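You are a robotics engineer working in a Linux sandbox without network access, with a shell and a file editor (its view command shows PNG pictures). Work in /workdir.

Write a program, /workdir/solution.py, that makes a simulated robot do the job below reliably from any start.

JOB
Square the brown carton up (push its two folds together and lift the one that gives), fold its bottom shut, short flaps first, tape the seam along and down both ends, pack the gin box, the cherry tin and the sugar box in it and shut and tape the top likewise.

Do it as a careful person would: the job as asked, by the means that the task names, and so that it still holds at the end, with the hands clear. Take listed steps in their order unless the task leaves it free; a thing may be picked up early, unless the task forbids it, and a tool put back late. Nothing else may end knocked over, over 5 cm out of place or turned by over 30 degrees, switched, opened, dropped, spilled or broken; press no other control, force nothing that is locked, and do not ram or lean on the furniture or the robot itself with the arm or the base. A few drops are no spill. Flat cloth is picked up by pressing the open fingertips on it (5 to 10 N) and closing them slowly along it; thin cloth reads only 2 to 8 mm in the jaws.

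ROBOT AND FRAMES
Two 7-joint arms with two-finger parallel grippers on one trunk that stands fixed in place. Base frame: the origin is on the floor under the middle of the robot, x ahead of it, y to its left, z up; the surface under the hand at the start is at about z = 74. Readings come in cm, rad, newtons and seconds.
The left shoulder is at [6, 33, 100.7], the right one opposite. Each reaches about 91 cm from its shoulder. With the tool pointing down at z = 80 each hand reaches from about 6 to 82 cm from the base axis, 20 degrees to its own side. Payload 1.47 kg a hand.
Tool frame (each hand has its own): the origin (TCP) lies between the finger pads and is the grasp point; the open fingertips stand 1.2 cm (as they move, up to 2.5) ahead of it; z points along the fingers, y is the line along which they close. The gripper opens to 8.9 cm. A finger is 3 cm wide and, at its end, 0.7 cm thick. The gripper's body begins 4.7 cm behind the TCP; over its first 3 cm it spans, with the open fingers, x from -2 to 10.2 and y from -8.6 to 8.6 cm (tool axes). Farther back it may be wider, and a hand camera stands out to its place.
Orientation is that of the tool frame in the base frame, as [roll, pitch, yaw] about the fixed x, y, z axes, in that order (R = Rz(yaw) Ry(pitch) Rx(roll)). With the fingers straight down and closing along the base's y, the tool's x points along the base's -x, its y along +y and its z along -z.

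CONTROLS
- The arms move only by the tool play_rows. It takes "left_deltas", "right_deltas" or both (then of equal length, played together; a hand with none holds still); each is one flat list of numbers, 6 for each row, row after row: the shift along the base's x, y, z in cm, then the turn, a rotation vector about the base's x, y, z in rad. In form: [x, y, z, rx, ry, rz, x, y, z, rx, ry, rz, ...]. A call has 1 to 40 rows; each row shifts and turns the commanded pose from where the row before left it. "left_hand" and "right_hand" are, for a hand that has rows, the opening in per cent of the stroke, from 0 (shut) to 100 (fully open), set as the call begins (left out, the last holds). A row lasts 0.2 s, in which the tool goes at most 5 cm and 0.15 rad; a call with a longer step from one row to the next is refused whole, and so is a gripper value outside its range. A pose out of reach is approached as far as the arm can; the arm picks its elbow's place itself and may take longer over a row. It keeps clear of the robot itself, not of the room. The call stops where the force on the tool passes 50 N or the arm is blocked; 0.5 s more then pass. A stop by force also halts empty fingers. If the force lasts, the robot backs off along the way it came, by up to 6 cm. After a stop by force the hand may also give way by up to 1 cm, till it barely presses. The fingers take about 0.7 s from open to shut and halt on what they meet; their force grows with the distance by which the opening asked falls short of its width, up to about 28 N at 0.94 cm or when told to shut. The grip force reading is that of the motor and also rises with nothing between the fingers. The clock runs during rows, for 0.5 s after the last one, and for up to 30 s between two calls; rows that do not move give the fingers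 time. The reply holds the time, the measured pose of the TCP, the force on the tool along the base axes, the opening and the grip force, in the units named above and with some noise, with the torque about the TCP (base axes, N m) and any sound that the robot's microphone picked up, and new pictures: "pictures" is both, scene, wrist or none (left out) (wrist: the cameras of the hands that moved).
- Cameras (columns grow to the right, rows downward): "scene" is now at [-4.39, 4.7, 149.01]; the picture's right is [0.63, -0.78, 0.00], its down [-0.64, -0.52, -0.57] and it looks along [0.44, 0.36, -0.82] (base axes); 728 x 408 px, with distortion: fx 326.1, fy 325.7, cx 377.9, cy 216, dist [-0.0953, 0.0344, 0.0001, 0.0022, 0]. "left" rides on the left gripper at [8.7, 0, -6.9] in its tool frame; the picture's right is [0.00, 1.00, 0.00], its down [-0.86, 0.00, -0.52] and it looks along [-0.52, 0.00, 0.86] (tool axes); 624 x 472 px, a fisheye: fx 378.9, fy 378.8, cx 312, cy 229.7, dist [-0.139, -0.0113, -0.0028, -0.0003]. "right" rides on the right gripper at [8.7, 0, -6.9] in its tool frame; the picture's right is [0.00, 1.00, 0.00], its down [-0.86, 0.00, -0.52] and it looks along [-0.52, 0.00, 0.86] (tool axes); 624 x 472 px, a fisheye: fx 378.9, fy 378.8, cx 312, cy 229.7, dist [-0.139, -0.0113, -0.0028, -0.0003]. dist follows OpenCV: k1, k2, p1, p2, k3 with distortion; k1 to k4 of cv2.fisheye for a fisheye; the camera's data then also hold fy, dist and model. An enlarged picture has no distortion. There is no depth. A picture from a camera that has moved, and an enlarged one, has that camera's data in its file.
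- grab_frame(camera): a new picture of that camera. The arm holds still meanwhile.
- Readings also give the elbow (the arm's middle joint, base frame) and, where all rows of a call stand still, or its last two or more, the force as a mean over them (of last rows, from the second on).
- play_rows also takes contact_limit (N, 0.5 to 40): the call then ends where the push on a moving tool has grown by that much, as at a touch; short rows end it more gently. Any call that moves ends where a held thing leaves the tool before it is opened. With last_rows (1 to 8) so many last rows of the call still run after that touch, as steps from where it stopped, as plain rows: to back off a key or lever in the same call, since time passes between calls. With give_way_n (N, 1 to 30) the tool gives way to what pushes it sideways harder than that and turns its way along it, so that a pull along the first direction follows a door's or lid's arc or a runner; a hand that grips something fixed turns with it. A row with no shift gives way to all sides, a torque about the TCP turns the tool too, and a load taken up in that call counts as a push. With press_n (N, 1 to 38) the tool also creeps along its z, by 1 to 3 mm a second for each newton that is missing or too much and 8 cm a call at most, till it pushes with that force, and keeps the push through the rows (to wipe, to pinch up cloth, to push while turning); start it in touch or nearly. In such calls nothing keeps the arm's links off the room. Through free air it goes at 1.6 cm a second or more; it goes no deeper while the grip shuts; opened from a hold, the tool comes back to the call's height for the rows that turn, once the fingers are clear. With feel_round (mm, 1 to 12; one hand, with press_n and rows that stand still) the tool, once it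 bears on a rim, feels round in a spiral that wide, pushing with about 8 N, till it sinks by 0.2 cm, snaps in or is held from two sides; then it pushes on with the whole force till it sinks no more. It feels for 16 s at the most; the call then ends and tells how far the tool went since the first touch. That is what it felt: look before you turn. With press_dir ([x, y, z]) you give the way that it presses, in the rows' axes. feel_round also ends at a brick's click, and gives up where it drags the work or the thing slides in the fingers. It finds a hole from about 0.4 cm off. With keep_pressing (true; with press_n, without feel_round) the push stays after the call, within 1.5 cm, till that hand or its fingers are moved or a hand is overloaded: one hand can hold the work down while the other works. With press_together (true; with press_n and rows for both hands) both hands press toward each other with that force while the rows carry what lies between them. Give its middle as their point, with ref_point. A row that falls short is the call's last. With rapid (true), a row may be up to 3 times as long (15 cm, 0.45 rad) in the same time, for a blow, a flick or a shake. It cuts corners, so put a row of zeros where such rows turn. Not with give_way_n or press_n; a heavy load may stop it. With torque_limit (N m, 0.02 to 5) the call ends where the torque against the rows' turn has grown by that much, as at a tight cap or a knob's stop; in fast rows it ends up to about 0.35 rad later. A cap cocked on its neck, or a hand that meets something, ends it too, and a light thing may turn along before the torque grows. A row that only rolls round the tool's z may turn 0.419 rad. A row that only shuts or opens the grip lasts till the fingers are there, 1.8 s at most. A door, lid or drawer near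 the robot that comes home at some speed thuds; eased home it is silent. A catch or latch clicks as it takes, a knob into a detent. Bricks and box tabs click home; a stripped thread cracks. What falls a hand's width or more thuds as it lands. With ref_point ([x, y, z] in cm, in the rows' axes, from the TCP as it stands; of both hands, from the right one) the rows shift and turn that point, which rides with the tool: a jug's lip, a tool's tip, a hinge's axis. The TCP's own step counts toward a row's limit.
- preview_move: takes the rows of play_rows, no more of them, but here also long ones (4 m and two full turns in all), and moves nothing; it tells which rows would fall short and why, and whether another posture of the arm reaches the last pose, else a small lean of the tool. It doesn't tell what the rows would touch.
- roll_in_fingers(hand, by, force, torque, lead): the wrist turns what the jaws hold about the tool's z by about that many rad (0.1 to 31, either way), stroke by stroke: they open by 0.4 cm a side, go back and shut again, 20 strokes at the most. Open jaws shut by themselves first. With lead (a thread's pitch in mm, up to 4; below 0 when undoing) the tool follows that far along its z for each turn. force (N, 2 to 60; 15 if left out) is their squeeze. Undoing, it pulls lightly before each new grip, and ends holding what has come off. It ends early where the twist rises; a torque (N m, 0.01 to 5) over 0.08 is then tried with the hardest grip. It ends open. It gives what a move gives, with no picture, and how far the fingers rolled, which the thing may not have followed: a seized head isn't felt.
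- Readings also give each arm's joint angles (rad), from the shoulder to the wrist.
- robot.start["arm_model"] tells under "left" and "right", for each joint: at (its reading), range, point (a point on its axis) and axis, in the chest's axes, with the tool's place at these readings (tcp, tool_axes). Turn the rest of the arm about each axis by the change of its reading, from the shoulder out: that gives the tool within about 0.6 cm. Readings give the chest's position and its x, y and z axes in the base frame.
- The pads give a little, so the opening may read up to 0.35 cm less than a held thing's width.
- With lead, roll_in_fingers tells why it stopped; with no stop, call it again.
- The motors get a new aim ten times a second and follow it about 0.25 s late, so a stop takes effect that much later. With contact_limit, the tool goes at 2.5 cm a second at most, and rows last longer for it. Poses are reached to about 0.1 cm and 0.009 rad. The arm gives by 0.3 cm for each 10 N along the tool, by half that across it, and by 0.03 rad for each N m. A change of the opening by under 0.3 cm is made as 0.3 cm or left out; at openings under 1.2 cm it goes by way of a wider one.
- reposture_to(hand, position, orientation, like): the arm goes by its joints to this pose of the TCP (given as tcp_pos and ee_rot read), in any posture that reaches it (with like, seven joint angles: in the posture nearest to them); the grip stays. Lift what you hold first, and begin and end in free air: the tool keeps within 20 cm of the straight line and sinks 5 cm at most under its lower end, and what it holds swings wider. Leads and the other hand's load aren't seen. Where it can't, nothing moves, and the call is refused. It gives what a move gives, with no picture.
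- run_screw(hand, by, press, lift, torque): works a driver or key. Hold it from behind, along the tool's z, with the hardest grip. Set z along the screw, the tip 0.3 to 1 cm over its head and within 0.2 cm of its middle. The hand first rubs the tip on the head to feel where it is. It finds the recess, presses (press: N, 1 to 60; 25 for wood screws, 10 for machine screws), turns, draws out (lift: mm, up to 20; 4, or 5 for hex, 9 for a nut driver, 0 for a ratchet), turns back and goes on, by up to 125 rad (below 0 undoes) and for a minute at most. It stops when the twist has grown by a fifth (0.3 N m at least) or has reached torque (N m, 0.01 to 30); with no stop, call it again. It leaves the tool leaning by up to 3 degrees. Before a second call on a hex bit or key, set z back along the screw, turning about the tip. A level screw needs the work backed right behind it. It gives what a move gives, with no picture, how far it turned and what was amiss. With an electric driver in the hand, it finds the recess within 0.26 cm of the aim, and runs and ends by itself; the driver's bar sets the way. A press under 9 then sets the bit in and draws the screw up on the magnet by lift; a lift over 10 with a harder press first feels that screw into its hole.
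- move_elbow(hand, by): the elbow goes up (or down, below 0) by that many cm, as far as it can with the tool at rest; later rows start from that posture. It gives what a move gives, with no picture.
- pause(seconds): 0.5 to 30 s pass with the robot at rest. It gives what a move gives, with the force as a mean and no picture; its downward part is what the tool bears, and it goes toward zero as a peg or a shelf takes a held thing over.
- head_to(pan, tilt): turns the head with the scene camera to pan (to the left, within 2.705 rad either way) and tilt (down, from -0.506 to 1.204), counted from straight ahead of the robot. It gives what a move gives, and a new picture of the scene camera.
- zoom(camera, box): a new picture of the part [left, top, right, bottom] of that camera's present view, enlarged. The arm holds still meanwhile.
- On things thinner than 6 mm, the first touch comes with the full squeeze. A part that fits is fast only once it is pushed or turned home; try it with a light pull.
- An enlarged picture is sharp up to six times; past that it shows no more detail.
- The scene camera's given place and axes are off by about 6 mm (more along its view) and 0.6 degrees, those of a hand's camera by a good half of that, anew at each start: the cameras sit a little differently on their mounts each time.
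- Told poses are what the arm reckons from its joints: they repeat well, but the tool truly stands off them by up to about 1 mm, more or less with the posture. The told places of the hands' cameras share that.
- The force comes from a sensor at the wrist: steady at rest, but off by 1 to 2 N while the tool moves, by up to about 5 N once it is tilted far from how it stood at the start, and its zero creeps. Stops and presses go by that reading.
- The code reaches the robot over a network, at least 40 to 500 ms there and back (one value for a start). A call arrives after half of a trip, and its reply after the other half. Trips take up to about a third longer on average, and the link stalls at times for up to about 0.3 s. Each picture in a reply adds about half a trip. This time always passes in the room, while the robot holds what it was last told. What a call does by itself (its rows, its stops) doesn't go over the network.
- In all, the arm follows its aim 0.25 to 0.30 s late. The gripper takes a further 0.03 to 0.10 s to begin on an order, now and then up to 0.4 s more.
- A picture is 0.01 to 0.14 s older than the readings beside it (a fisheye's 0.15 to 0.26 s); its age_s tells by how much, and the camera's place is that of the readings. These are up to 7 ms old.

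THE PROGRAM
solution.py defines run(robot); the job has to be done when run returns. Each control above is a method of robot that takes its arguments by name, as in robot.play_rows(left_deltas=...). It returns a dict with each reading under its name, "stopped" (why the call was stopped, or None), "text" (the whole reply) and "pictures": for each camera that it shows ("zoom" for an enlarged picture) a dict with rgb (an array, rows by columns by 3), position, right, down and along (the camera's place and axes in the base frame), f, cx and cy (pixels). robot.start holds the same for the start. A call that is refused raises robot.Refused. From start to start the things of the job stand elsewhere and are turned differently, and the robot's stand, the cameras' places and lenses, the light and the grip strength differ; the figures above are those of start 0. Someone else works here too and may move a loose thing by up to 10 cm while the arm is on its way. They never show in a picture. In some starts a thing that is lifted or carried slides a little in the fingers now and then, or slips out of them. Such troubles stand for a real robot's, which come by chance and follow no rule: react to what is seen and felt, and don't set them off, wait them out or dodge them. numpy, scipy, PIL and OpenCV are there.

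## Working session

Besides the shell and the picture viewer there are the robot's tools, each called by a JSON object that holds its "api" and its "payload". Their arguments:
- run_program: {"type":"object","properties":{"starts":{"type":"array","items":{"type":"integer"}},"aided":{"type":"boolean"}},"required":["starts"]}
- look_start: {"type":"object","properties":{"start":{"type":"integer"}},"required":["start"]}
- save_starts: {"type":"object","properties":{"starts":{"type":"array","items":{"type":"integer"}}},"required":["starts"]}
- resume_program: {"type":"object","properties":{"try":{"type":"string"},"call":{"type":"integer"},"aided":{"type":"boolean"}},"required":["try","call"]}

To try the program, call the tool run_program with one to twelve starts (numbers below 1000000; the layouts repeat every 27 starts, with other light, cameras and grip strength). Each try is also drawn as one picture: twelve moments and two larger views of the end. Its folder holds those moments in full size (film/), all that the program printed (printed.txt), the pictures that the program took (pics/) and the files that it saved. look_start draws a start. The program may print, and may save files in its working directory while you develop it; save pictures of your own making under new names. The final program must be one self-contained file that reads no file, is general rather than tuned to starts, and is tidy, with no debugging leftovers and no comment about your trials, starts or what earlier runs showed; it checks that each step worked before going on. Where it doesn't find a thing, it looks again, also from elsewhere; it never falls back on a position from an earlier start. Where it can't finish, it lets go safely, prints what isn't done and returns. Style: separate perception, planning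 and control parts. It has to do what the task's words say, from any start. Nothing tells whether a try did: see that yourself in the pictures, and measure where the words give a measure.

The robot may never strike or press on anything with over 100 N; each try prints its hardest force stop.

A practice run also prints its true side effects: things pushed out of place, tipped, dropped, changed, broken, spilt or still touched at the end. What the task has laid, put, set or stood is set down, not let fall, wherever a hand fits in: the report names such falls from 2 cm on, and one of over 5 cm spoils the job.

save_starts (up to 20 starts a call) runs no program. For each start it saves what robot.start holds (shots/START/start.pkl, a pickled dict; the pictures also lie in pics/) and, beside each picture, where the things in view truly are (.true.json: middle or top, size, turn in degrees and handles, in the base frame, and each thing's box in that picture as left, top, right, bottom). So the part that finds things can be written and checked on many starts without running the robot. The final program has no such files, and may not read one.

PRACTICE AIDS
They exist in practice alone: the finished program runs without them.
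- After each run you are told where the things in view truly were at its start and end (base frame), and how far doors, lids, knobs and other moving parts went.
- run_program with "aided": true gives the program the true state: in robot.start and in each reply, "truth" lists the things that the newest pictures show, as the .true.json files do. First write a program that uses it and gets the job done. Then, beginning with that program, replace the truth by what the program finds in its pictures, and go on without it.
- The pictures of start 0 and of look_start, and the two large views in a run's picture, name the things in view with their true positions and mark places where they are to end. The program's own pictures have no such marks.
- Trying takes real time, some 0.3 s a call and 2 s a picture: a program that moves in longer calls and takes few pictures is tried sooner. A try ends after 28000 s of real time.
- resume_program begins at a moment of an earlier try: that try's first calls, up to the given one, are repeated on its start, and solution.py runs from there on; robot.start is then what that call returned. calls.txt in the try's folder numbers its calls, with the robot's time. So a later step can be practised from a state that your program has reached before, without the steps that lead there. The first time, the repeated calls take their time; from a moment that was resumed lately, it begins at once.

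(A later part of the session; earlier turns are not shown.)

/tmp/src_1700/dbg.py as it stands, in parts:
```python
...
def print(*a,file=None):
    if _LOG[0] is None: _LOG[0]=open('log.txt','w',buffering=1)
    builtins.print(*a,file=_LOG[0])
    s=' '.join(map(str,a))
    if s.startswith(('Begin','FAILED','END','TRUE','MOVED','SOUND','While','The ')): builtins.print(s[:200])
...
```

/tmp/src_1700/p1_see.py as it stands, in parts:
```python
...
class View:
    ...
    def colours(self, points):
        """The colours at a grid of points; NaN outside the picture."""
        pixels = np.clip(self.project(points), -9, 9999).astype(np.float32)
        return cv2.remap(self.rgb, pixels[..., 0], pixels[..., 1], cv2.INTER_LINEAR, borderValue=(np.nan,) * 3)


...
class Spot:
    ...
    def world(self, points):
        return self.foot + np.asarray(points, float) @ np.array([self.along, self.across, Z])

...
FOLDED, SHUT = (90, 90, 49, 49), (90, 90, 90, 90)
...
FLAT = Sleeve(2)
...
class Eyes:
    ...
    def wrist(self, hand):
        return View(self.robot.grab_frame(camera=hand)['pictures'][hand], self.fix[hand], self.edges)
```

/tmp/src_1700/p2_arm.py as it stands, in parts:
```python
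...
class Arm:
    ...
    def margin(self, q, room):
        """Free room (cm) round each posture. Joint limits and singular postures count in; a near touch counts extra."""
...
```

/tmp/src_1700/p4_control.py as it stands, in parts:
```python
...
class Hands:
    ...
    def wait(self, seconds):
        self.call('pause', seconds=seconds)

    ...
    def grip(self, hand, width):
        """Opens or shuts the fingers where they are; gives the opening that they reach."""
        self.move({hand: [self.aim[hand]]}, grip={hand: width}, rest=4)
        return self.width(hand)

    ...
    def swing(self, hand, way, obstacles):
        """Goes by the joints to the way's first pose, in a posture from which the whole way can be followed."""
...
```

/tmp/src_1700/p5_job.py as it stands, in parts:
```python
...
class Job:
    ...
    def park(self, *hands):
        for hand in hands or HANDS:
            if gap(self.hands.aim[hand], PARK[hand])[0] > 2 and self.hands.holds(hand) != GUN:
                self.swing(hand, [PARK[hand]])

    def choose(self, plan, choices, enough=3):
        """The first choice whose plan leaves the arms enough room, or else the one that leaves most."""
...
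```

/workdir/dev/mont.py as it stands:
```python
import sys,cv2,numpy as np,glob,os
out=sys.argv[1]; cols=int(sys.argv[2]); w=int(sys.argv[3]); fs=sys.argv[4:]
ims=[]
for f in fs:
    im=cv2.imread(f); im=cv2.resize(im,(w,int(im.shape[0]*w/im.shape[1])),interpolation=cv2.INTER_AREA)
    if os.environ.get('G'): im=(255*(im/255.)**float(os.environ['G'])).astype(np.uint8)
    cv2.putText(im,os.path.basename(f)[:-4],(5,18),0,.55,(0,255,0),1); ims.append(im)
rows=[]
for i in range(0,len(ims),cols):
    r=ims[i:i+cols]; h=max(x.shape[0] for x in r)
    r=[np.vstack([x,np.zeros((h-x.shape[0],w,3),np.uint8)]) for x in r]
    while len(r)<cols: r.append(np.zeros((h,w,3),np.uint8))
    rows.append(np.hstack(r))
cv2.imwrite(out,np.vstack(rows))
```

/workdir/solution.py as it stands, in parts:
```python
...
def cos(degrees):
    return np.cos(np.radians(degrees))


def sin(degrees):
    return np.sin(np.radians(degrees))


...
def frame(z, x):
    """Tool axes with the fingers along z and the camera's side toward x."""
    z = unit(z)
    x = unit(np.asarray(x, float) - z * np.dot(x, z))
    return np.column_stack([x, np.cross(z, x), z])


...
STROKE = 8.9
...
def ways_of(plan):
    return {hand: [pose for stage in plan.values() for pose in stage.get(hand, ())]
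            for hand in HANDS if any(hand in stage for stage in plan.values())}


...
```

```bash
cd /workdir && sed -n 2081,2420p solution.py
```

```text
        hands.ease(plan['near'], 4)
        if hands.move(plan['down'], contact_limit=3):
            raise Trouble('the tape gun is not under the fingers')
        with suppress(Trouble):    # it may topple from under the fingers
            hands.drag(plan['slide'], 8)
        self.withdraw()

    def set_gun_right(self, stance):
        """Lays the tape gun so that the hand can take it up for work."""
        if stance not in LYING_FLAT or self.gun_misses > 1:
            self.gun_misses = min(self.gun_misses, 1)
            if not self.topple_gun(stance):
                self.shove_gun()
            stance = self.locate(GUN)
        if stance not in LYING_FLAT:
            raise Trouble('the tape gun does not lie flat in the open')
        if stance is UPTURNED or not self.can_take_gun():
            self.hoist_gun(stance)
            self.lay_gun_out()

    def set_gun_down(self, down):
        """Lowers the tape gun till the table bears it, and lets go. It may hang lower than it was grasped."""
        hands, zero = self.hands, self.hands.forces()
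        hands.move(down, contact_limit=8)
        hands.press(['right'], -Z, 4, 2 + gap(hands.aim['right'], down['right'][-1])[0], zero)
        hands.release('right', 5.5)

    def hover_over_gun(self):
        """Brings the right hand over the tape gun, in a posture for taping, and sees that the gun lies ready there."""
        for _ in range(4):
            taking = ways_of(plan_gun(self.things[GUN], self.room))['right'][1:]
            whole = taking + ways_of(plan_tape(self.shape, self.spot))['right']
            self.swing('right', whole if self.hands.margin(dict(right=whole)) > 0 else taking)
            self.hands.grip('right', 5.5)
            if self.sight('right', GUN):
                return
        raise Trouble('the tape gun does not stay in its place')

    def take_gun(self):
        """Takes the tape gun up; gives its seat in the hand."""
        hands = self.hands
        if self.gun_misses > 1:
            self.set_gun_right(self.locate(GUN))
        self.hover_over_gun()
        plan = plan_gun(self.things[GUN], self.room)
        hands.move(plan['near'])
        self.gun_misses += 1
        hands.ease(dict(right=plan['behind']['right'] + plan['down']['right']), 5, slack=1.2)
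        hands.press(['right'], -Z, 4, 1.6)
        hands.move(dict(right=[shifted(hands.aim['right'], Z * 0.33)]))    # the fingertips advance as they close
        hands.take('right', GUN, GUN_LOAD)
        self.gun_misses = 0
        seat = self.gun_seat()
        hands.move(plan['up'], step=2.5)
        return seat

    def carry_gun(self, way):
        """Takes the gun to the start of the way: straight there, unless the arm needs another posture for the way."""
        if self.hands.can_follow('right', way):
            self.hands.move(dict(right=way[:1]), step=2.5, turn_step=0.1)
        else:
            self.swing('right', way)

    def ready_gun(self):
        """Brings the gun beside the carton; gives the force read in free air, with it slanted and upright."""
        weights, plan = [], plan_tape(self.shape, self.spot)
        self.carry_gun(ways_of(plan)['right'])
        for stage in ('slanted', 'upright'):
            self.hands.move(plan[stage], step=2.5, turn_step=0.1, rest=3)
            weights.append((self.hands.aim['right'][1] @ GRASP_AXES.T, self.hands.force('right')))
        return weights

    def tape(self):
        """Holds the long flaps shut and lays a strip up the far wall, along the seam and down the near wall."""
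        hands = self.hands
        self.put_gun_back()
        self.stand_back()
        if hands.margin(ways_of(plan_tape(self.shape, self.spot))) < -2:
            self.tip(self.shape, self.taping_place())
            self.stand_back()
        seat = self.take_gun()
        roller = Roller(hands, self.ready_gun())
        pitch = self.approach(lambda pitch: plan_hold(self.shape, self.spot, pitch), (18, 26, 10))
        hold, plan = plan_hold(self.shape, self.spot, pitch), plan_tape(self.shape, self.spot)
        track = seam_track(self.shape, self.spot)
        hands.grip('left', 6)
        zero = hands.forces()
        hands.ease(hold['down'], 25)
        hands.ease(hold['shut'], 25, grip=dict(left=4))
        hands.press(['left'], -Z, 12, 1.0, zero)
        hands.move(plan['above'], step=2)
        slide = self.gun_seat() - seat
        if not hands.holds('right') or np.hypot(slide[0] / 1.5, slide[2]) > 0.9:
            raise Trouble('the tape gun has slid in the fingers')
        hands.ease(plan['enter'], 4)
        if not roller.feel(track['far_wall'][:1]):
            raise Trouble('the roller does not meet the carton')
        hands.heard('rip')
        roller.feel(track['far_wall'][1:])
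        roller.climb(track['far_edge'])
        begun = hands.heard('rip')
        roller.feel(track['start'])
        self.shape = self.shape.with_flaps(SHUT)
        hands.move(hold['lift'], step=1.0, grip=dict(left=4.6))
        hands.move(hold['aside'], step=1.5, grip=dict(left=0))
        hands.press(['left'], -Z, 10, 3.0)
        roller.feel(track['seam'])
        roller.run(track['near_edge'])
        roller.feel(track['near_wall'])
        cut = hands.heard('snap') or any(roller.run([mark]) or hands.heard('snap') for mark in track['cut'])
        self.leave_seam()
        hands.move(hold['up'])
        if not (begun and cut):
            raise Trouble('the tape was not cut' if begun else 'the tape did not take on the far wall')
        self.check_tape()

    def leave_seam(self):
        """Takes the gun off the carton, by a way that does not wind the arm up."""
        hands = self.hands
        ways = [plan_tape(self.shape, self.spot, way_out)['leave']['right'] for way_out in EXITS]
        home = ways_of(plan_gun(self.gun_home, self.room))['right']
        way = best_way(hands.arms['right'], hands.aim['right'], hands.joints('right'), ways, home, self.room)
        hands.move(dict(right=way), step=2, turn_step=0.1)

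    def check_tape(self):
        self.stand_back()
        if min(taped_share(self.eyes.head(self.spot.world(self.shape.points * 1.2)), self.shape, self.spot)) < 0.7:
            raise Trouble('the strip is not all there')

    def put_gun_back(self):
        """Lays the gun down in its place, if the hand holds it. It may hang lower than it was grasped."""
        hands = self.hands
        if not hands.holds('right'):
            return
        if hands.load('right') is HANGING:
            return self.lay_gun_out()
        self.things[GUN] = self.gun_home
        plan = plan_gun(self.gun_home, self.room)
        way = ways_of(plan)['right']
        if hands.arms['right'].would_touch(hands.joints('right'), [hands.aim['right'], way[0]], self.obstacles()[1:]):
            hands.move(plan_tape(self.shape, self.spot)['slanted'], step=2.5, turn_step=0.1)
        self.carry_gun(way)
        hands.move(plan['over'], step=2.5)
        self.set_gun_down(plan['down'])
        hands.move({'right': plan['over']['right'][1:]})

    def return_gun(self, near=3.5, aligned=20):
        """Lays the gun where it was taken from; takes it up again unless it lies that near there and aligned."""
        for _ in range(4):
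            laid = self.hands.holds('right') and self.hands.load('right') is GUN_LOAD
            self.put_gun_back()
            if not (laid and self.sight('right', GUN)):
                self.hover_over_gun()
            gun, home = self.things[GUN], self.gun_home
            off = np.linalg.norm(gun.world(ROLL * 0.7) - home.world(ROLL * 0.7))
            if off < near and abs(wrap(gun.yaw - home.yaw)) < aligned:
                return
            self.take_gun()
        raise Trouble('the tape gun is not back in its place')

    def lay_gun_aside(self):
        """Till the gun is needed again, it is enough that it lies out of the way."""
        self.return_gun(near=7, aligned=45)

    # ---- packing

    def tip_on_end(self):
        self.look_round()
        target = packing_target(self.room, bulks(self.things))
        self.tip(Carton(ON_END, OPEN, SHUT), Spot(max(target.x, 48), target.y, 0))

    def tip_upright(self):
        self.tip(Carton(LENGTHWISE, OPEN, SHUT), packing_target(self.room, bulks(self.things)))

    def around(self, name):
        """All that stands round a good."""
        others = {other: spot for other, spot in self.things.items() if other != name}
        return bulks(others) + fixtures(self.room) + self.obstacles()[1:]

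    def choose_grasp(self, name, spot, needed):
        """A way to take a good up at the spot that leaves the hand and the arm the needed room, if there is one."""
        for grasp in grasps(name, spot, self.around(name), needed)[:6]:
            if self.hands.margin(ways_of(plan_pick(name, grasp))) > 0.6 + needed:
                return grasp

    def choose_drag(self, name):
        """Which good to slide where, for the hand to get at the named one."""
        spot = self.things[name]
        for target in drag_targets(name, spot, self.room, self.around(name)):
            if self.choose_grasp(name, target, 1.5):
                return name, target
        for other in sorted(set(self.things) - {name, GUN}, key=lambda other: spot.distance(self.things[other])):
            start = self.things[other]
            for target in drag_targets(other, start, self.room, self.around(other)):
                if target.distance(spot) > start.distance(spot) + 7:
                    return other, target
        raise Trouble(f'there is no getting at the {name}')

    def drag(self, name, target):
        hands = self.hands
        slants = [(lean, pitch) for lean in (10, 22) for pitch in (10, 22, 34, 44)]
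        slant = self.choose(lambda slant: plan_drag(name, self.things[name], target, *slant), slants)
        plan = plan_drag(name, self.things[name], target, *slant)
        self.swing('left', ways_of(plan)['left'])
        hands.move(plan['over'], grip=dict(left=STROKE))
        if self.sight('left', name):
            plan = plan_drag(name, self.things[name], target, *slant)
            hands.move(plan['near'], grip=dict(left=0), rest=3)
            hands.ease(plan['down'], 5, slack=1.0)
            hands.drag(plan['slide'], 6)
            self.things[name] = target
            hands.move(plan['up'])

    def pick(self, name):
        """Takes a good up, after making room for the hand if need be."""
        hands, opening = self.hands, GOODS[name][1] + 1.5
        for _ in range(8):
            grasp = self.choose_grasp(name, self.things[name], 0.4)
            if grasp is None:
                self.drag(*self.choose_drag(name))
                continue
            plan = plan_pick(name, grasp)
            self.swing('left', ways_of(plan)['left'])
            hands.move(plan['over'], grip=dict(left=opening))
            if self.sight('left', name):
                break
            if self.in_carton(name):
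                return
        else:
            raise Trouble(f'the {name} could not be got at')
        seen = self.things[name]
        self.things[name] = Spot(seen.x, seen.y, grasp.yaw + wrap(seen.yaw - grasp.yaw, SHAPES[name].period))
        plan = plan_pick(name, self.things[name])
        hands.move(plan['near'])
        hands.ease(plan['down'], 5)
        hands.take('left', name)
        hands.move(plan['up'])

    def put_good_back(self):
        hands, name = self.hands, self.hands.holds('left')
        if name is None:
            return
        plan = plan_pick(name, self.things[name])
        self.swing('left', ways_of(plan)['left'])
        hands.move(plan['over'])
        hands.move(plan['down'], contact_limit=4)
        hands.release('left', GOODS[name][1] + 1.5)
        hands.move(plan['up'])

    def place(self, name):
        hands = self.hands
        self.approach(lambda _: plan_place(name, self.spot, self.mirror), [None])
        plan = plan_place(name, self.spot, self.mirror)
        hands.move(plan['near'])
        hands.ease(plan['down'], 5, slack=1.5)
        if not hands.holds('left'):
            raise Trouble(f'the {name} has slipped out')
        hands.release('left', GOODS[name][1] + 0.6)
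        hands.move(plan['up'], step=2)
        self.things[name] = slot(name, self.spot, self.mirror)
        share = share_seen(self.eyes.wrist('left'), name, self.things[name], FLOOR)
        if share < 0.2:
            self.locate(name)

    def pack(self, name):
        self.put_good_back()
        self.stand_back()
        if self.mirror is None:
            self.mirror = max(MIRRORS, key=lambda mirror: min(
                self.hands.margin(ways_of(plan_place(good, self.spot, mirror))) for good in SLOTS))
        if not self.in_carton(name):
            self.pick(name)
        if self.hands.holds('left'):
            self.place(name)
        if not self.in_carton(name):
            raise Trouble(f'the {name} is not in the carton')
        del self.things[name]
        self.packed.append(name)

    def in_carton(self, name):
        return np.all(np.abs(self.spot.local(self.things[name].foot)[:2]) < (LONG, SHORT))

    def parts(self):
        """The parts of the job in their order, each with its steps."""
        return [
            ('finding the things', [self.survey]),
            ('squaring the carton up', [self.square]),
            ('folding its bottom shut', [self.stand_up, self.fold_short_flaps, self.turn_for_taping,
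                                         self.fold_long_flaps]),
            ('taping its bottom', [self.tape]),
            ('laying the tape gun aside', [self.lay_gun_aside]),
            ('turning it over', [self.tip_on_end, self.tip_upright]),
            *[(f'packing the {name}', [partial(self.pack, name)]) for name in SLOTS],
            ('folding its top shut', [self.turn_for_folding, self.fold_short_flaps, self.turn_for_taping,
                                      partial(self.fold_long_flap, 'right'), partial(self.fold_long_flap, 'left')]),
            ('taping its top', [self.tape]),
            ('putting the tape gun back', [self.return_gun]),
            ('taking the hands away', [self.park]),
        ]

    def achieve(self, step):
        """Does a step, and begins it anew if it runs into trouble."""
        for attempt in range(1, TRIES + 1):
            try:
                if attempt > 1:
                    self.withdraw()
                return step()
            except (Trouble, self.hands.robot.Refused) as trouble:
                if attempt == TRIES:
                    raise
                print(f'Beginning a step anew: {trouble}.')


def run(robot):
    job = Job(robot)
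    parts = job.parts()
    undone = [name for name, _ in parts]
    for name, steps in parts:
        try:
            for step in steps:
                job.achieve(step)
            undone.remove(name)
        except Exception as trouble:
            print(f'Giving up {name}: {trouble}.')
            job.let_go()
            if steps[0] not in (job.lay_gun_aside, job.return_gun):
                break
    print(f'Not done: {"; ".join(undone)}.' if undone else 'The carton is packed, and taped at its bottom and its top.')
```

```bash
cd /workdir && head -30 dev/tails2.py | cut -c1-220; cd runs/087_start141/pics && python3 ../../../dev/mont.py ../../../pics/a.png 5 320 168_zoom.png 171_right.png 184_right.png 192_zoom.png 205_right.png 290_left.png 297_zoom.png 302_left.png 304_zoom.png 310_left.png 319_zoom.png 322_left.png 329_zoom.png 332_left.png 334_zoom.png 337_left.png 344_zoom.png 349_left.png 351_zoom.png 355_left.png 361_zoom.png 366_left.png 370_zoom.png 377_zoom.png 380_zoom.png
```

```text
# near wall right after taping (argv1: 6 bottom / 18 top), rectified
import sys,json,glob,re,pickle; sys.path.insert(0,'/workdir')
from solution import *
from builtins import print
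from PIL import Image
K=int(sys.argv[1]); tiles=[]; S=Carton(LENGTHWISE,SHUT,OPEN if K==6 else SHUT)
for d in sorted(sum([glob.glob(a) for a in sys.argv[2:]],[])):
    try: ck=pickle.load(open(d+f'/ck{K}.pkl','rb'))
    except Exception: continue
    spot=Spot(*ck['spot']); o=[]
    for f in sorted(glob.glob(d+'/pics/*_zoom.png')):
        k=int(f.split('/')[-1][:3])
        if not ck['n']-5<k<ck['n']+60: continue
        j=json.load(open(f[:-4]+'.json')); j['rgb']=np.array(Image.open(f).convert('RGB'))
        v=View(j,ck['fix']['scene'],ck['room'][:2]); o.append((Outline(v,S,spot,2,None).quality(spot)>.8,j['f'],k,v))
    q,_,k,v=max(o)
    ys,zs=np.arange(9,-9,-.06),np.arange(-1,12,.06)
    P=spot.world(np.stack([np.full((len(zs),len(ys)),-12.38),*np.meshgrid(ys,S.top-zs)],-1))
    c=np.nan_to_num(v.colours(P))
    im=np.clip(c*200/np.percentile(c[40:150],90),0,255).astype(np.uint8).copy()
    for z in range(0,11): r=int((1+z)/.06); cv2.line(im,(0,r),(25 if z%5==0 else 10,r),(0,255,0),1)
    cv2.putText(im,d[-11:],(60,210),0,.5,(0,255,0)); tiles.append(im)
while len(tiles)%6: tiles.append(tiles[0]*0)
Image.fromarray(np.vstack([np.hstack(tiles[i:i+6]) for i in range(0,len(tiles),6)])).save(f'pics/t{K}.png')
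```

View /workdir/pics/a.png

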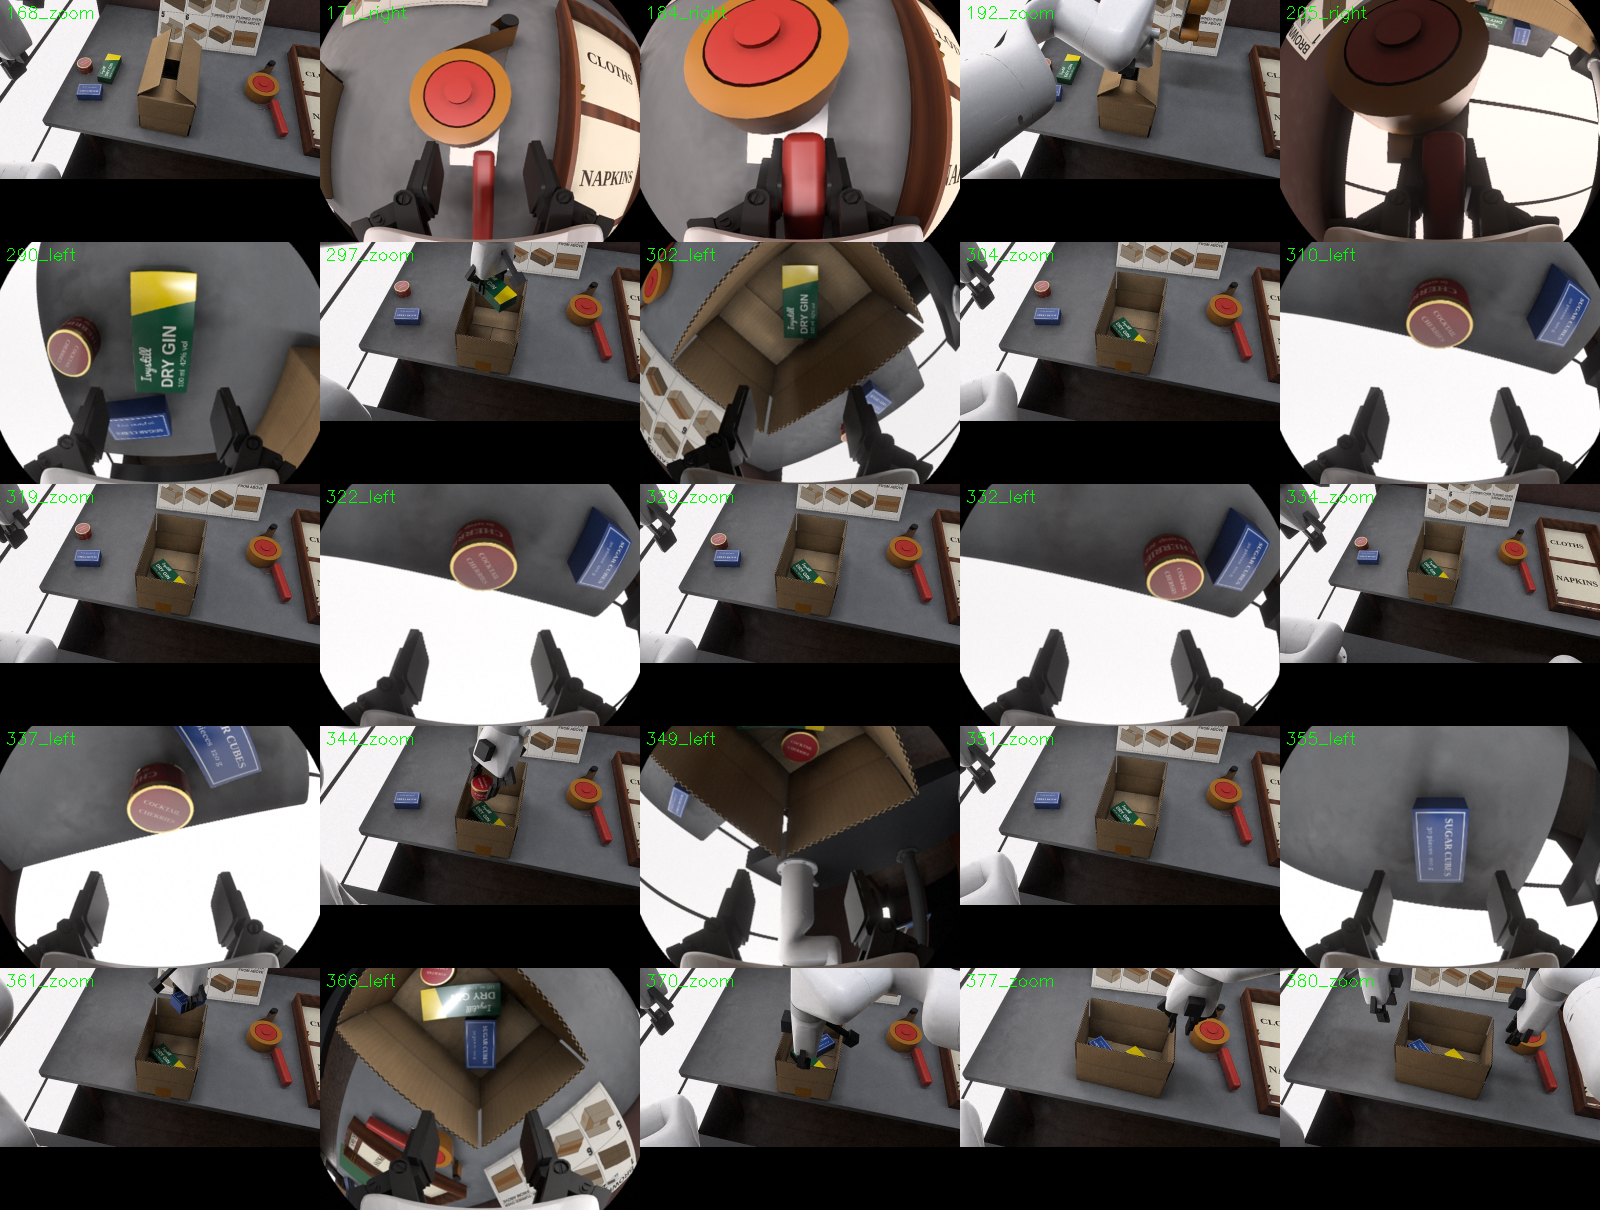

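```bash
cd /workdir && cp solution.py /tmp/solution_087.py && cat src/mk.sh && cat src/final.py && cat src/dbg.py | cut -c1-200 && cat src/p6_run.py 2>/dev/null | head -40; ls src
```

```text
# usage: mk.sh [LAST [RUNDIR CK]]
cd /workdir/src; cat p0_base.py p1*.py p2*.py p3*.py p4*.py p5*.py dbg.py > ../solution.py
python3 - "$@" >> ../solution.py <<'PY'
import sys,base64,pickle
a=sys.argv[1:]; print('LAST =',a[0] if a else 99)
if len(a)>1:
    b=open(f'/workdir/runs/{a[1]}/ck{a[2]}.pkl','rb').read(); print('CK =',repr(base64.b64encode(b).decode())); print('resume at call',pickle.loads(b)['n'],file=sys.stderr)
else: print('CK = None')
PY
python3 -m py_compile ../solution.py
"""Builds the final solution.py: the parts without the debug statements."""
import ast, sys
DEBUG={'log','show','truth','slip','goods','check','check_all','swung','rolled','in_hand','troubled','snap'}
src=''.join(open('/workdir/src/'+n).read() for n in ('p0_base.py','p1_see.py','p2_arm.py','p3_plan.py','p4_control.py','p5_job.py','p6_run.py'))
tree=ast.parse(src); drop=set(); keep=set()
for node in ast.walk(tree):
    if isinstance(node,ast.Expr) and isinstance(node.value,ast.Call) and isinstance(node.value.func,ast.Name) and node.value.func.id in DEBUG:
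        drop|=set(range(node.lineno,node.end_lineno+1))
    elif isinstance(node,ast.stmt): keep.add(node.lineno)
assert not drop&keep, sorted(drop&keep)
out=''.join(l for i,l in enumerate(src.splitlines(True),1) if i not in drop)
tree=ast.parse(out)
assert not [n.id for n in ast.walk(tree) if isinstance(n,ast.Name) and n.id in DEBUG]
open(sys.argv[1] if len(sys.argv)>1 else '/workdir/solution.py','w').write(out)
# unused names and long lines
import collections,re
words=collections.Counter(re.findall(r'\w+',out))
for n in ast.walk(tree):
    if isinstance(n,(ast.FunctionDef,ast.ClassDef)) and words[n.name]<2 and n.name!='run': print('unused',n.name)
    if isinstance(n,ast.FunctionDef):
        st={m.id for m in ast.walk(n) if isinstance(m,ast.Name) and isinstance(m.ctx,ast.Store)}|{a.arg for a in n.args.args}
        ld={m.id for m in ast.walk(n) if isinstance(m,ast.Name) and isinstance(m.ctx,ast.Load)}
        if st-ld-{'_','self'}: print('unused in',n.name,st-ld-{'_','self'})
for n in tree.body:
    if isinstance(n,ast.Assign):
        for m in ast.walk(n):
            if isinstance(m,ast.Name) and isinstance(m.ctx,ast.Store) and words[m.id]<2: print('unused',m.id)
L=out.split('\n'); print(len(L),'lines; long:',[i+1 for i,l in enumerate(L) if len(l)>120])
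import pickle, base64, time, traceback, sys, builtins
_LOG=[None]
def print(*a,file=None):
    if _LOG[0] is None: _LOG[0]=open('log.txt','w',buffering=1)
    builtins.print(*a,file=_LOG[0])
    s=' '.join(map(str,a))
    if s.startswith(('Begin','FAILED','END','TRUE','MOVED','SOUND','While','The ')): builtins.print(s[:200])
np.set_printoptions(precision=2,suppress=True,linewidth=200)
def _f(x):
    if isinstance(x,(float,np.floating)): return round(float(x),2)
    if isinstance(x,Spot): return '(%.1f %.1f %.1f)'%(x.x,x.y,x.yaw)
    return x
def log(*a): print(*[_f(x) for x in a])
def show(h,tag=''):
    L=h.reply
    print(tag,'t',L['time_s'],*[f"| {k[0]} {L[k+'_tcp_pos']} F{L[k+'_wrist_force']} w{L[k+'_gripper_width']}" for k in HANDS])
def _T(r): return {t['name']:t for t in r.get('truth',[])}
def _tl(T):
    s=' '.join(f"{n[13:].replace(' flap','').replace('bottom','B').replace('top','T').replace(' ','').replace('wall','W').replace('front','f').replace('back','b').replace('left','l').replace('right','
    c=T.get('brown carton'); return s+' | '+str(c and (c['centre'],c['yaw'],c['tilt']))
def truth(h,tag='',cam='scene',quiet=False):
    if not AIDED[0]: return {}
    T=_T(h.robot.grab_frame(camera=cam))
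    if not quiet: print('  #',tag,_tl(T))
    return T
def check(job,m):
    spot=m.spot if m else job.spot
    T=_T(job.eyes.robot.last); o=''
    W=[T.get('brown carton'+n) for n in ('',' back wall',' left wall',' right wall')]
    for a,b in ((0,1),(2,3)):
        if W[a] and W[b] and isinstance(job.shape,Carton):
            c=(np.array(W[a]['centre'])+W[b]['centre'])/2; o='err %.2f %.2f z%.1f yaw %.1f'%(spot.x-c[0],spot.y-c[1],c[2],wrap(spot.yaw-bearing(np.array(W[a]['centre'])-W[b]['centre']),90))
    if isinstance(job.shape,Sleeve) and W[0]:
        y=W[0]['yaw']; c=np.array(W[0]['centre'])+heading(y)*8.1; o='err %.2f %.2f yaw %.1f'%(spot.x-c[0],spot.y-c[1],wrap(spot.yaw-y,90))
    log('carton',job.spot,'->',spot,m and 'q%.2f h%.2f k%.2f'%(m.quality,m.hidden,m.kept),o)
def check_all(job):
    T=_T(job.eyes.robot.last); log('room',job.room.front,job.room.left,job.room.leaflet,'fix',*job.eyes.fix.values())
    for n,p in job.things.items():
        t=T.get('red '+n if n==GUN else n)
        if t: b=t['handles'][0] if n==GUN else t['centre']; log(' ',n,p,'err',p.x-b[0],p.y-b[1],wrap(p.yaw-t['yaw'],SHAPES[n].period))
    check(job,None)
def goods(job):
    T=_T(job.eyes.robot.last)
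    for n in GOODS:
        if n in T: log('  ',n,job.spot.local(np.array(T[n]['centre'])),wrap(T[n]['yaw']-job.spot.yaw,180),T[n]['tilt'])
def slip(h):
    if not AIDED[0]: return
    t=_T(h.robot.grab_frame(camera='right')).get('red tape gun')
    if not t: print('  slip: no gun'); return
    p,R=h.pose('right'); F=R@GRASP_AXES.T
    c=F.T@(np.array(t['centre'])-p)+GRASP; g=F.T@(np.array(t['handles'][0])-p)+GRASP; d=c-g
    print('  slip h',g,'about v %.1f about w %.1f'%(np.degrees(np.arctan2(d[2],d[0])),np.degrees(np.arctan2(d[1],d[0]))-10.4))
def swung(hand,margin,q,n):
    if margin<1 or n>1: log('swing',hand,margin,q,n)
def rolled(r,mark):
    h=r.hands; o=[l for l in h.reply['text'].split('\n') if 'heard' in l]
    log('  roll',mark.point,round(float(np.degrees(np.arcsin(mark.axes[2,1])))),'F',r.force(mark.axes),'err',r.error,*o)
def in_hand(job,name):
    if not AIDED[0]: return
    h=job.hands; t=_T(h.robot.grab_frame(camera='left')).get(name)
    if t:
        p,R=h.pose('left'); p0,R0=hold_pose(name,Spot(0,0,0)); d=R0@R.T@(np.array(t['centre'])-p)+p0-Z*(TABLE+GOODS[name][2]/2)
        log('  in hand',d,'yaw',wrap(t['yaw']-bearing(R[:,0]),180),'tilt',t['tilt'])
def snap(job):
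    t=_T(job.eyes.robot.grab_frame(camera='scene')).get('red tape gun'); print('  gun',t and (t['centre'],t['yaw'],t['tilt'],t['handles']))
def troubled(job):
    print(traceback.format_exc(limit=-2,chain=False)); show(job.hands,'TROUBLE'); truth(job.hands,'TROUBLE')
AIDED=[False]; FRESH=0
class Proxy:
    def __init__(s,robot,n): s.r=robot; s.n=n; s.start=s.last=robot.start; s.Refused=robot.Refused; AIDED[0]='truth' in robot.start; s.seen={}; s.job=None; s.quiet=set()
    def __getattr__(s,k):
        f=getattr(s.r,k)
        def g(**kw):
            s.n+=1; before=s.job.hands.reply; s.last=r=f(**kw)
            if k=='reposture_to':
                hd=kw['hand']; q0=np.array(before[hd+'_joint angles']); q1=np.array(r[hd+'_joint angles']); a=s.job.hands.arms[hd]
                cl=a.clearance(q0+(q1-q0)*np.linspace(0,1,40)[:,None],s.job.obstacles()[-1:]).min()
                print('  repo',s.n,hd,q0,'->',q1,'off %.2f'%(np.abs(q1-kw['like']).max() if 'like' in kw else -1),'max %.2f'%np.abs(q1-q0).max(),'dt %.1f'%(r['time_s']-before['time_s']),'clear %.1f'%c
            if k=='preview_move':
                if 'every row is in' not in r['text']: print('preview',r['text'][:500])
                return r
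            for l in r['text'].split('\n'):
                if 'leant' in l: print('SOUND',s.n,l,r.get('left_joint angles'),r.get('right_joint angles'))
                if 'heard' in l and not set(l[6:].replace(',',' ').split())<={'rip','snap'}: print('SOUND',s.n,l)
            if k in('play_rows','reposture_to') and s.job.things:
                for hd in HANDS:
                    q=np.array([r[hd+'_joint angles']]); G=s.job.hands.arms[hd].balls(q); c=np.concatenate([g[0] for g in G],1); rr=np.concatenate([g[1] for g in G])
                    for nm,b in zip(('leaf','win'),fixtures(s.job.room)):
                        d=(b.distance(c)-rr)[0]+.5
                        if d.min()<0.7: print('  close',s.n,hd,nm,'ball',d.argmin(),round(d.min(),1),q[0])
            for n,t in _T(r).items():
                if n in GOODS or n=='red tape gun':
                    if any(f.name in('drag','shove_gun','topple_gun','hoist_gun','lay_gun_out') for f in traceback.extract_stack(limit=9)): s.quiet.add(n.replace('red ',''))
                    c=np.array(t['centre']); m=n.replace('red ','')
                    if n in s.seen and np.linalg.norm(c-s.seen[n])>1 and m not in s.job.hands.held.values() and m not in s.job.packed and m not in s.quiet: print('TRUE MOVE',s.n,n,s.seen[n],c,t['yaw']
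                    s.seen[n]=c; s.quiet.discard(m)
            s.quiet|=set(s.job.hands.held.values())
            return r
        return g
def run(robot):
    robot=Proxy(robot,0); job=robot.job=Job(robot); first=0; notes=[]
    if CK:
        ck=pickle.loads(base64.b64decode(CK)); robot.n=ck['n']; first=ck['k']+1
        mk=lambda v: Spot(*v)
        st=lambda m:[s for s in (LYING,CROSSWISE,LENGTHWISE,ON_END) if np.allclose(s,m)][0]
        job.things={n:mk(v) for n,v in ck['things'].items()}; job.spot=mk(ck['spot']); job.shape=FLAT if ck['shape'] is None else Carton(st(ck['shape'][0]),*ck['shape'][1:])
        r=ck['room']; job.hands.room=Room(r[0],r[1],mk(r[2])); job.hands.aim=ck['aim']; job.eyes.edges=r[:2]; job.eyes.fix=ck['fix']; job.eyes.wide=dict(ck['wide'],rgb=np.zeros(ck['wide']['rgb'],np.ui
        if FRESH: job.hands.aim={h:job.hands.pose(h) for h in HANDS}; robot.n=FRESH
        for k,v in ck['more'].items(): setattr(job,k,v)
        job.gun_home=mk(ck['home']) if 'home' in ck else job.things[GUN]
        if ck['k'] in (6,18): job.hands.note('right',GUN,GUN_LOAD)
    steps=[s for _,part in job.parts() for s in part]; T0=time.time()
    for k in range(first,len(steps)):
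        step=steps[k]; name=getattr(step,'__name__',None) or step.func.__name__+' '+step.args[0]; t0=time.time(); print('==',k,name,'call',robot.n,'t',job.hands.reply['time_s'])
        try: job.achieve(step)
        except Exception:
            print(traceback.format_exc(limit=-3)); truth(job.hands,'FAILED'); print('FAILED in',k,name); job.let_go(); break
        t=lambda p:(p.x,p.y,p.yaw)
        pickle.dump(dict(n=robot.n,k=k,things={n:t(p) for n,p in job.things.items()},spot=t(job.spot),shape=None if job.shape is FLAT else (job.shape.stance,job.shape.flaps,job.shape.other_flaps),
            room=(job.room.front,job.room.left,t(job.room.leaflet)),aim=job.hands.aim,fix=job.eyes.fix,wide={**{a:b for a,b in job.eyes.wide.items() if a!='rgb'},'rgb':job.eyes.wide['rgb'].shape},
            home=t(job.gun_home),more=dict(packed=job.packed,mirror=job.mirror)),open(f'ck{k}.pkl','wb'))
        if k==LAST: break
    if 'EXP' in globals():
        try: EXP(job)
        except Exception: print(traceback.format_exc(limit=-3)); print('FAILED exp')
    print('END after',k,name,'call',robot.n,'real %.0f'%(time.time()-T0))

def run(robot):
    job = Job(robot)
    parts = job.parts()
    undone = [name for name, _ in parts]
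    for name, steps in parts:
        try:
            for step in steps:
                job.achieve(step)
            undone.remove(name)
        except Exception as trouble:
            print(f'Giving up {name}: {trouble}.')
            job.let_go()
            if steps[0] not in (job.lay_gun_aside, job.return_gun):
                break
    print(f'Not done: {"; ".join(undone)}.' if undone else 'The carton is packed, and taped at its bottom and its top.')
dbg.py
final.py
mk.sh
p0_base.py
p1_see.py
p2_arm.py
p3_plan.py
p4_control.py
p5_job.py
p6_run.py
```

```bash
cd /workdir && for s in 144 150 151; do d=runs/087_start$s; echo $d $(ls $d/pics | grep png | sed 's/.png//' | awk -F_ '$1>318' | tr '\n' ' ' | sed 's/_zoom/z/g; s/_right/R/g; s/_left/L/g'); done; d=runs/087_start150; ls $d/pics | grep png | awk -F_ '$1<160' | tr '\n' ' '; cd $d/pics; python3 ../../../dev/mont.py ../../../pics/a.png 6 266 $(ls *.png | awk -F_ '$1>255')
```

```text
runs/087_start144 320z 323z 330z 335z 343z 345z 348z 366z 368z 380z 384R 396R 404z 407R 409z 412R 424R 431z 443R 481z 482z 494R
runs/087_start150 319z 322L 333L 340z 345L 348z 356z 361z 368z 372z 379z 381z 385z 400z 403z 413z 416R 429R 436z 448R 485z 486z 499R
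runs/087_start151 319z 322z 329z 334z 342z 344z 347z 364z 366z 378z 382R 393R 403z 407R 410z 414R 426R 434z 445R 482z 483z 491R
000_left.png 000_right.png 000_scene.png 004_scene.png 005_scene.png 006_zoom.png 010_left.png 014_left.png 019_right.png 023_right.png 025_scene.png 026_zoom.png 027_scene.png 028_zoom.png 032_zoom.png 049_zoom.png 050_zoom.png 054_zoom.png 070_zoom.png 071_zoom.png 078_zoom.png 087_zoom.png 096_zoom.png 104_zoom.png 111_zoom.png 119_zoom.png 122_zoom.png 132_zoom.png 136_right.png 149_right.png 157_zoom.png 
```

View /workdir/pics/a.png

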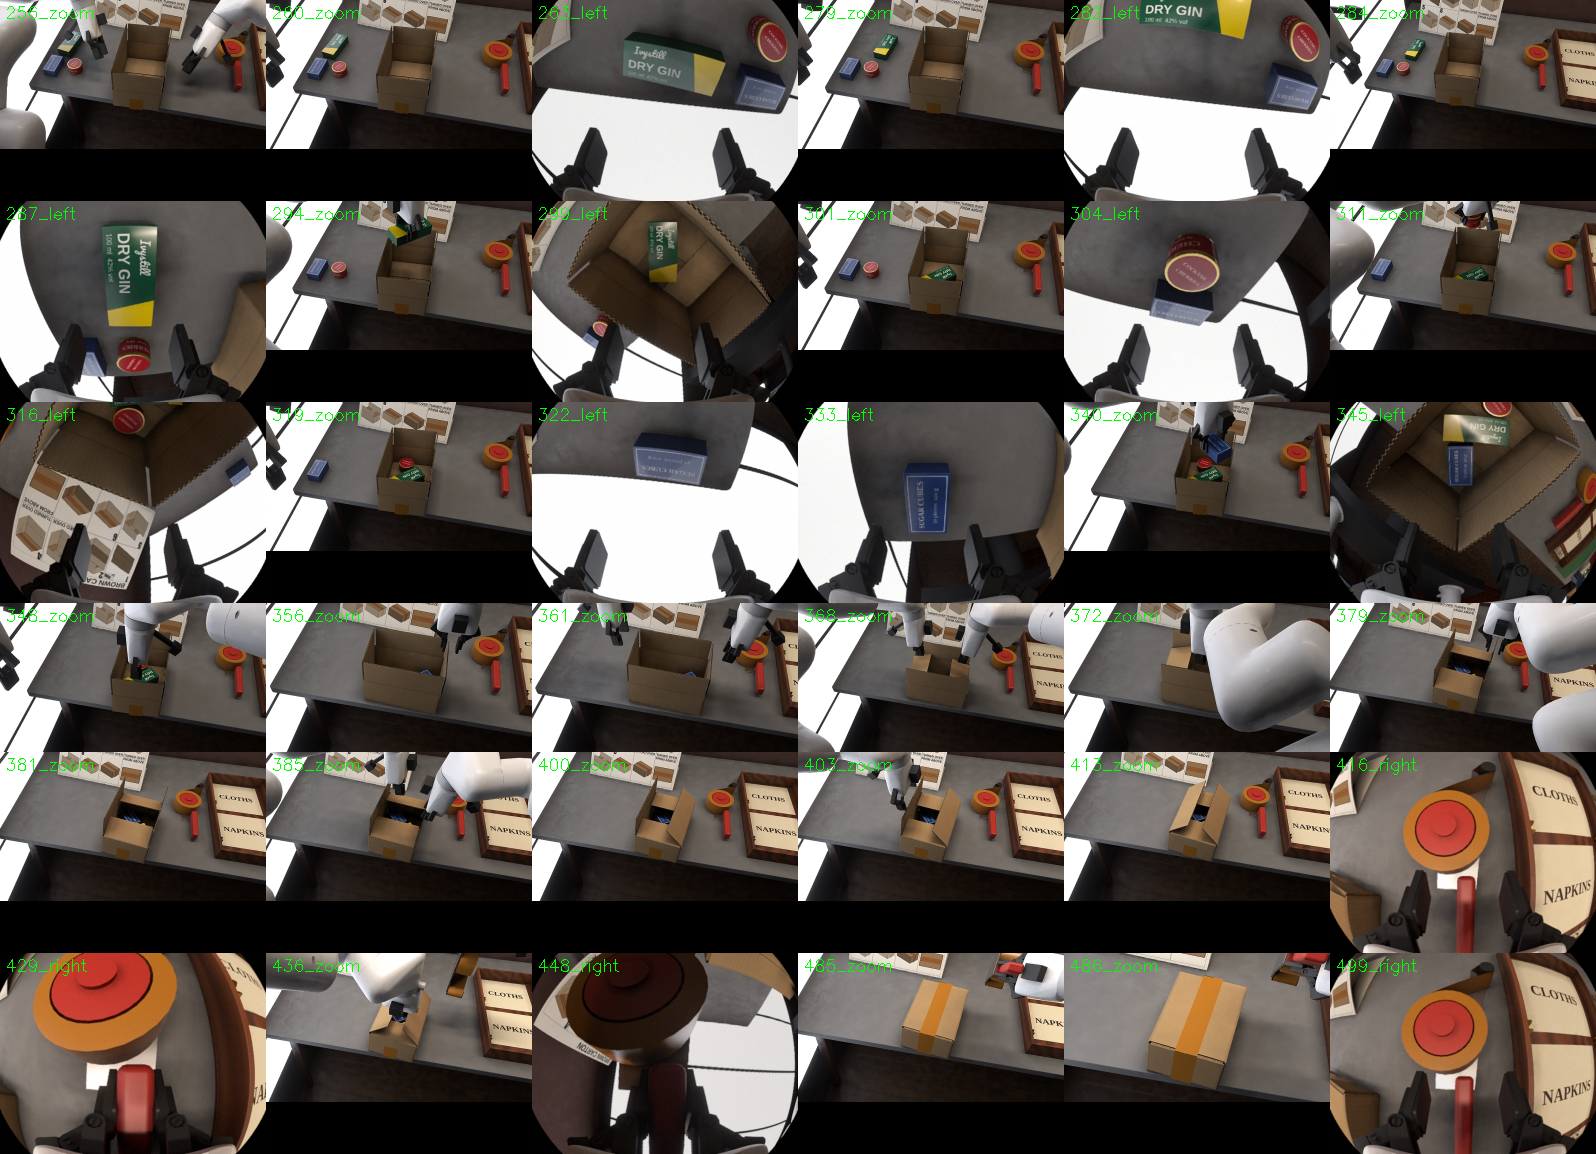

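```bash
cd /workdir && cat > dev/far_exp.py <<'E'

def EXP(job):
    if job.shape is FLAT or job.shape.flaps != SHUT or job.shape.other_flaps != SHUT: return
    h=job.hands; s=job.spot; S=job.shape
    def plan(c):
        d,z,lean=c
        return dict(a=dict(left=[(s.world((d,0,z)),frame(-Z*cos(lean)-s.along*sin(lean),s.along))]))
    cs=[(d,z,lean) for d in (13,11,9,7) for z in (19,23,27) for lean in (0,-12)]
    c=job.choose(plan,cs,enough=2)
    if h.margin(ways_of(plan(c)))<0.5: print('END far: no room'); return
    job.swing('left',plan(c)['a']['left']); h.grip('left',STROKE); h.wait(.5)
    v=job.eyes.wrist('left')
    ys,zs=np.arange(-9,9,.06),np.arange(-1,12,.06)
    P=s.world(np.stack([np.full((len(zs),len(ys)),12.38),*np.meshgrid(ys,S.top-zs)],-1))
    col=np.nan_to_num(v.colours(P)); im=np.clip(col*200/np.percentile(col[40:150],90),0,255).astype(np.uint8).copy()
    for z in range(0,11): r=int((1+z)/.06); cv2.line(im,(0,r),(25 if z%5==0 else 10,r),(0,255,0),1)
    cv2.imwrite('far_wall.png',im[...,::-1]); print('END far',c)
    job.park()
E
python3 - <<'E'
import re
for n in ('p1_see.py','p4_control.py'):
    s=open('/workdir/src/'+n).read(); print(n,repr(s[-60:]))
for n in ('p2_arm.py','p5_job.py'):
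    s=open('/workdir/src/'+n).read(); print(n,repr(s[:30]))
E
grep -n -B3 '^# =====' solution.py | cut -c1-90
```

```text
p1_see.py "camera=hand)['pictures'][hand], self.fix[hand], self.edges)\n"
p4_control.py '        if abs(too_high) < 0.25:\n                    break\n\n'
p2_arm.py '# ============================'
p5_job.py '# ============================'
14-from scipy import ndimage, optimize
15-from scipy.spatial.transform import Rotation
16-
17:# ================================================================ geometry
--
92-    return np.linalg.norm(b[0] - a[0]), np.linalg.norm(rotvec(b[1] @ a[1].T))
93-
94-
95:# ================================================================ perception
--
567-
568-    def wrist(self, hand):
569-        return View(self.robot.grab_frame(camera=hand)['pictures'][hand], self.fix[han
570:# ================================================================ planning: free room
--
778-        return on_way[best], on_swing[best], q[best]
779-
780-
781:# ================================================================ planning: poses of 
--
1352-    return clear_target(max(room.front + 10, min(46, room.back - 21)), room.left - 42
1353-
1354-
1355:# ================================================================ control
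--
1603-                if abs(too_high) < 0.25:
1604-                    break
1605-
1606:# ================================================================ the job
```

```bash
cd /workdir && printf '\n\n' >> src/p1_see.py && printf '\n' >> src/p4_control.py && python3 src/final.py /tmp/final_new.py && diff /tmp/solution_087.py /tmp/final_new.py; sh src/mk.sh && cat dev/far_exp.py >> solution.py && python3 -m py_compile solution.py
```

```text
2412 lines; long: []
569a570,571
> 
> 
1604a1607
> 
```

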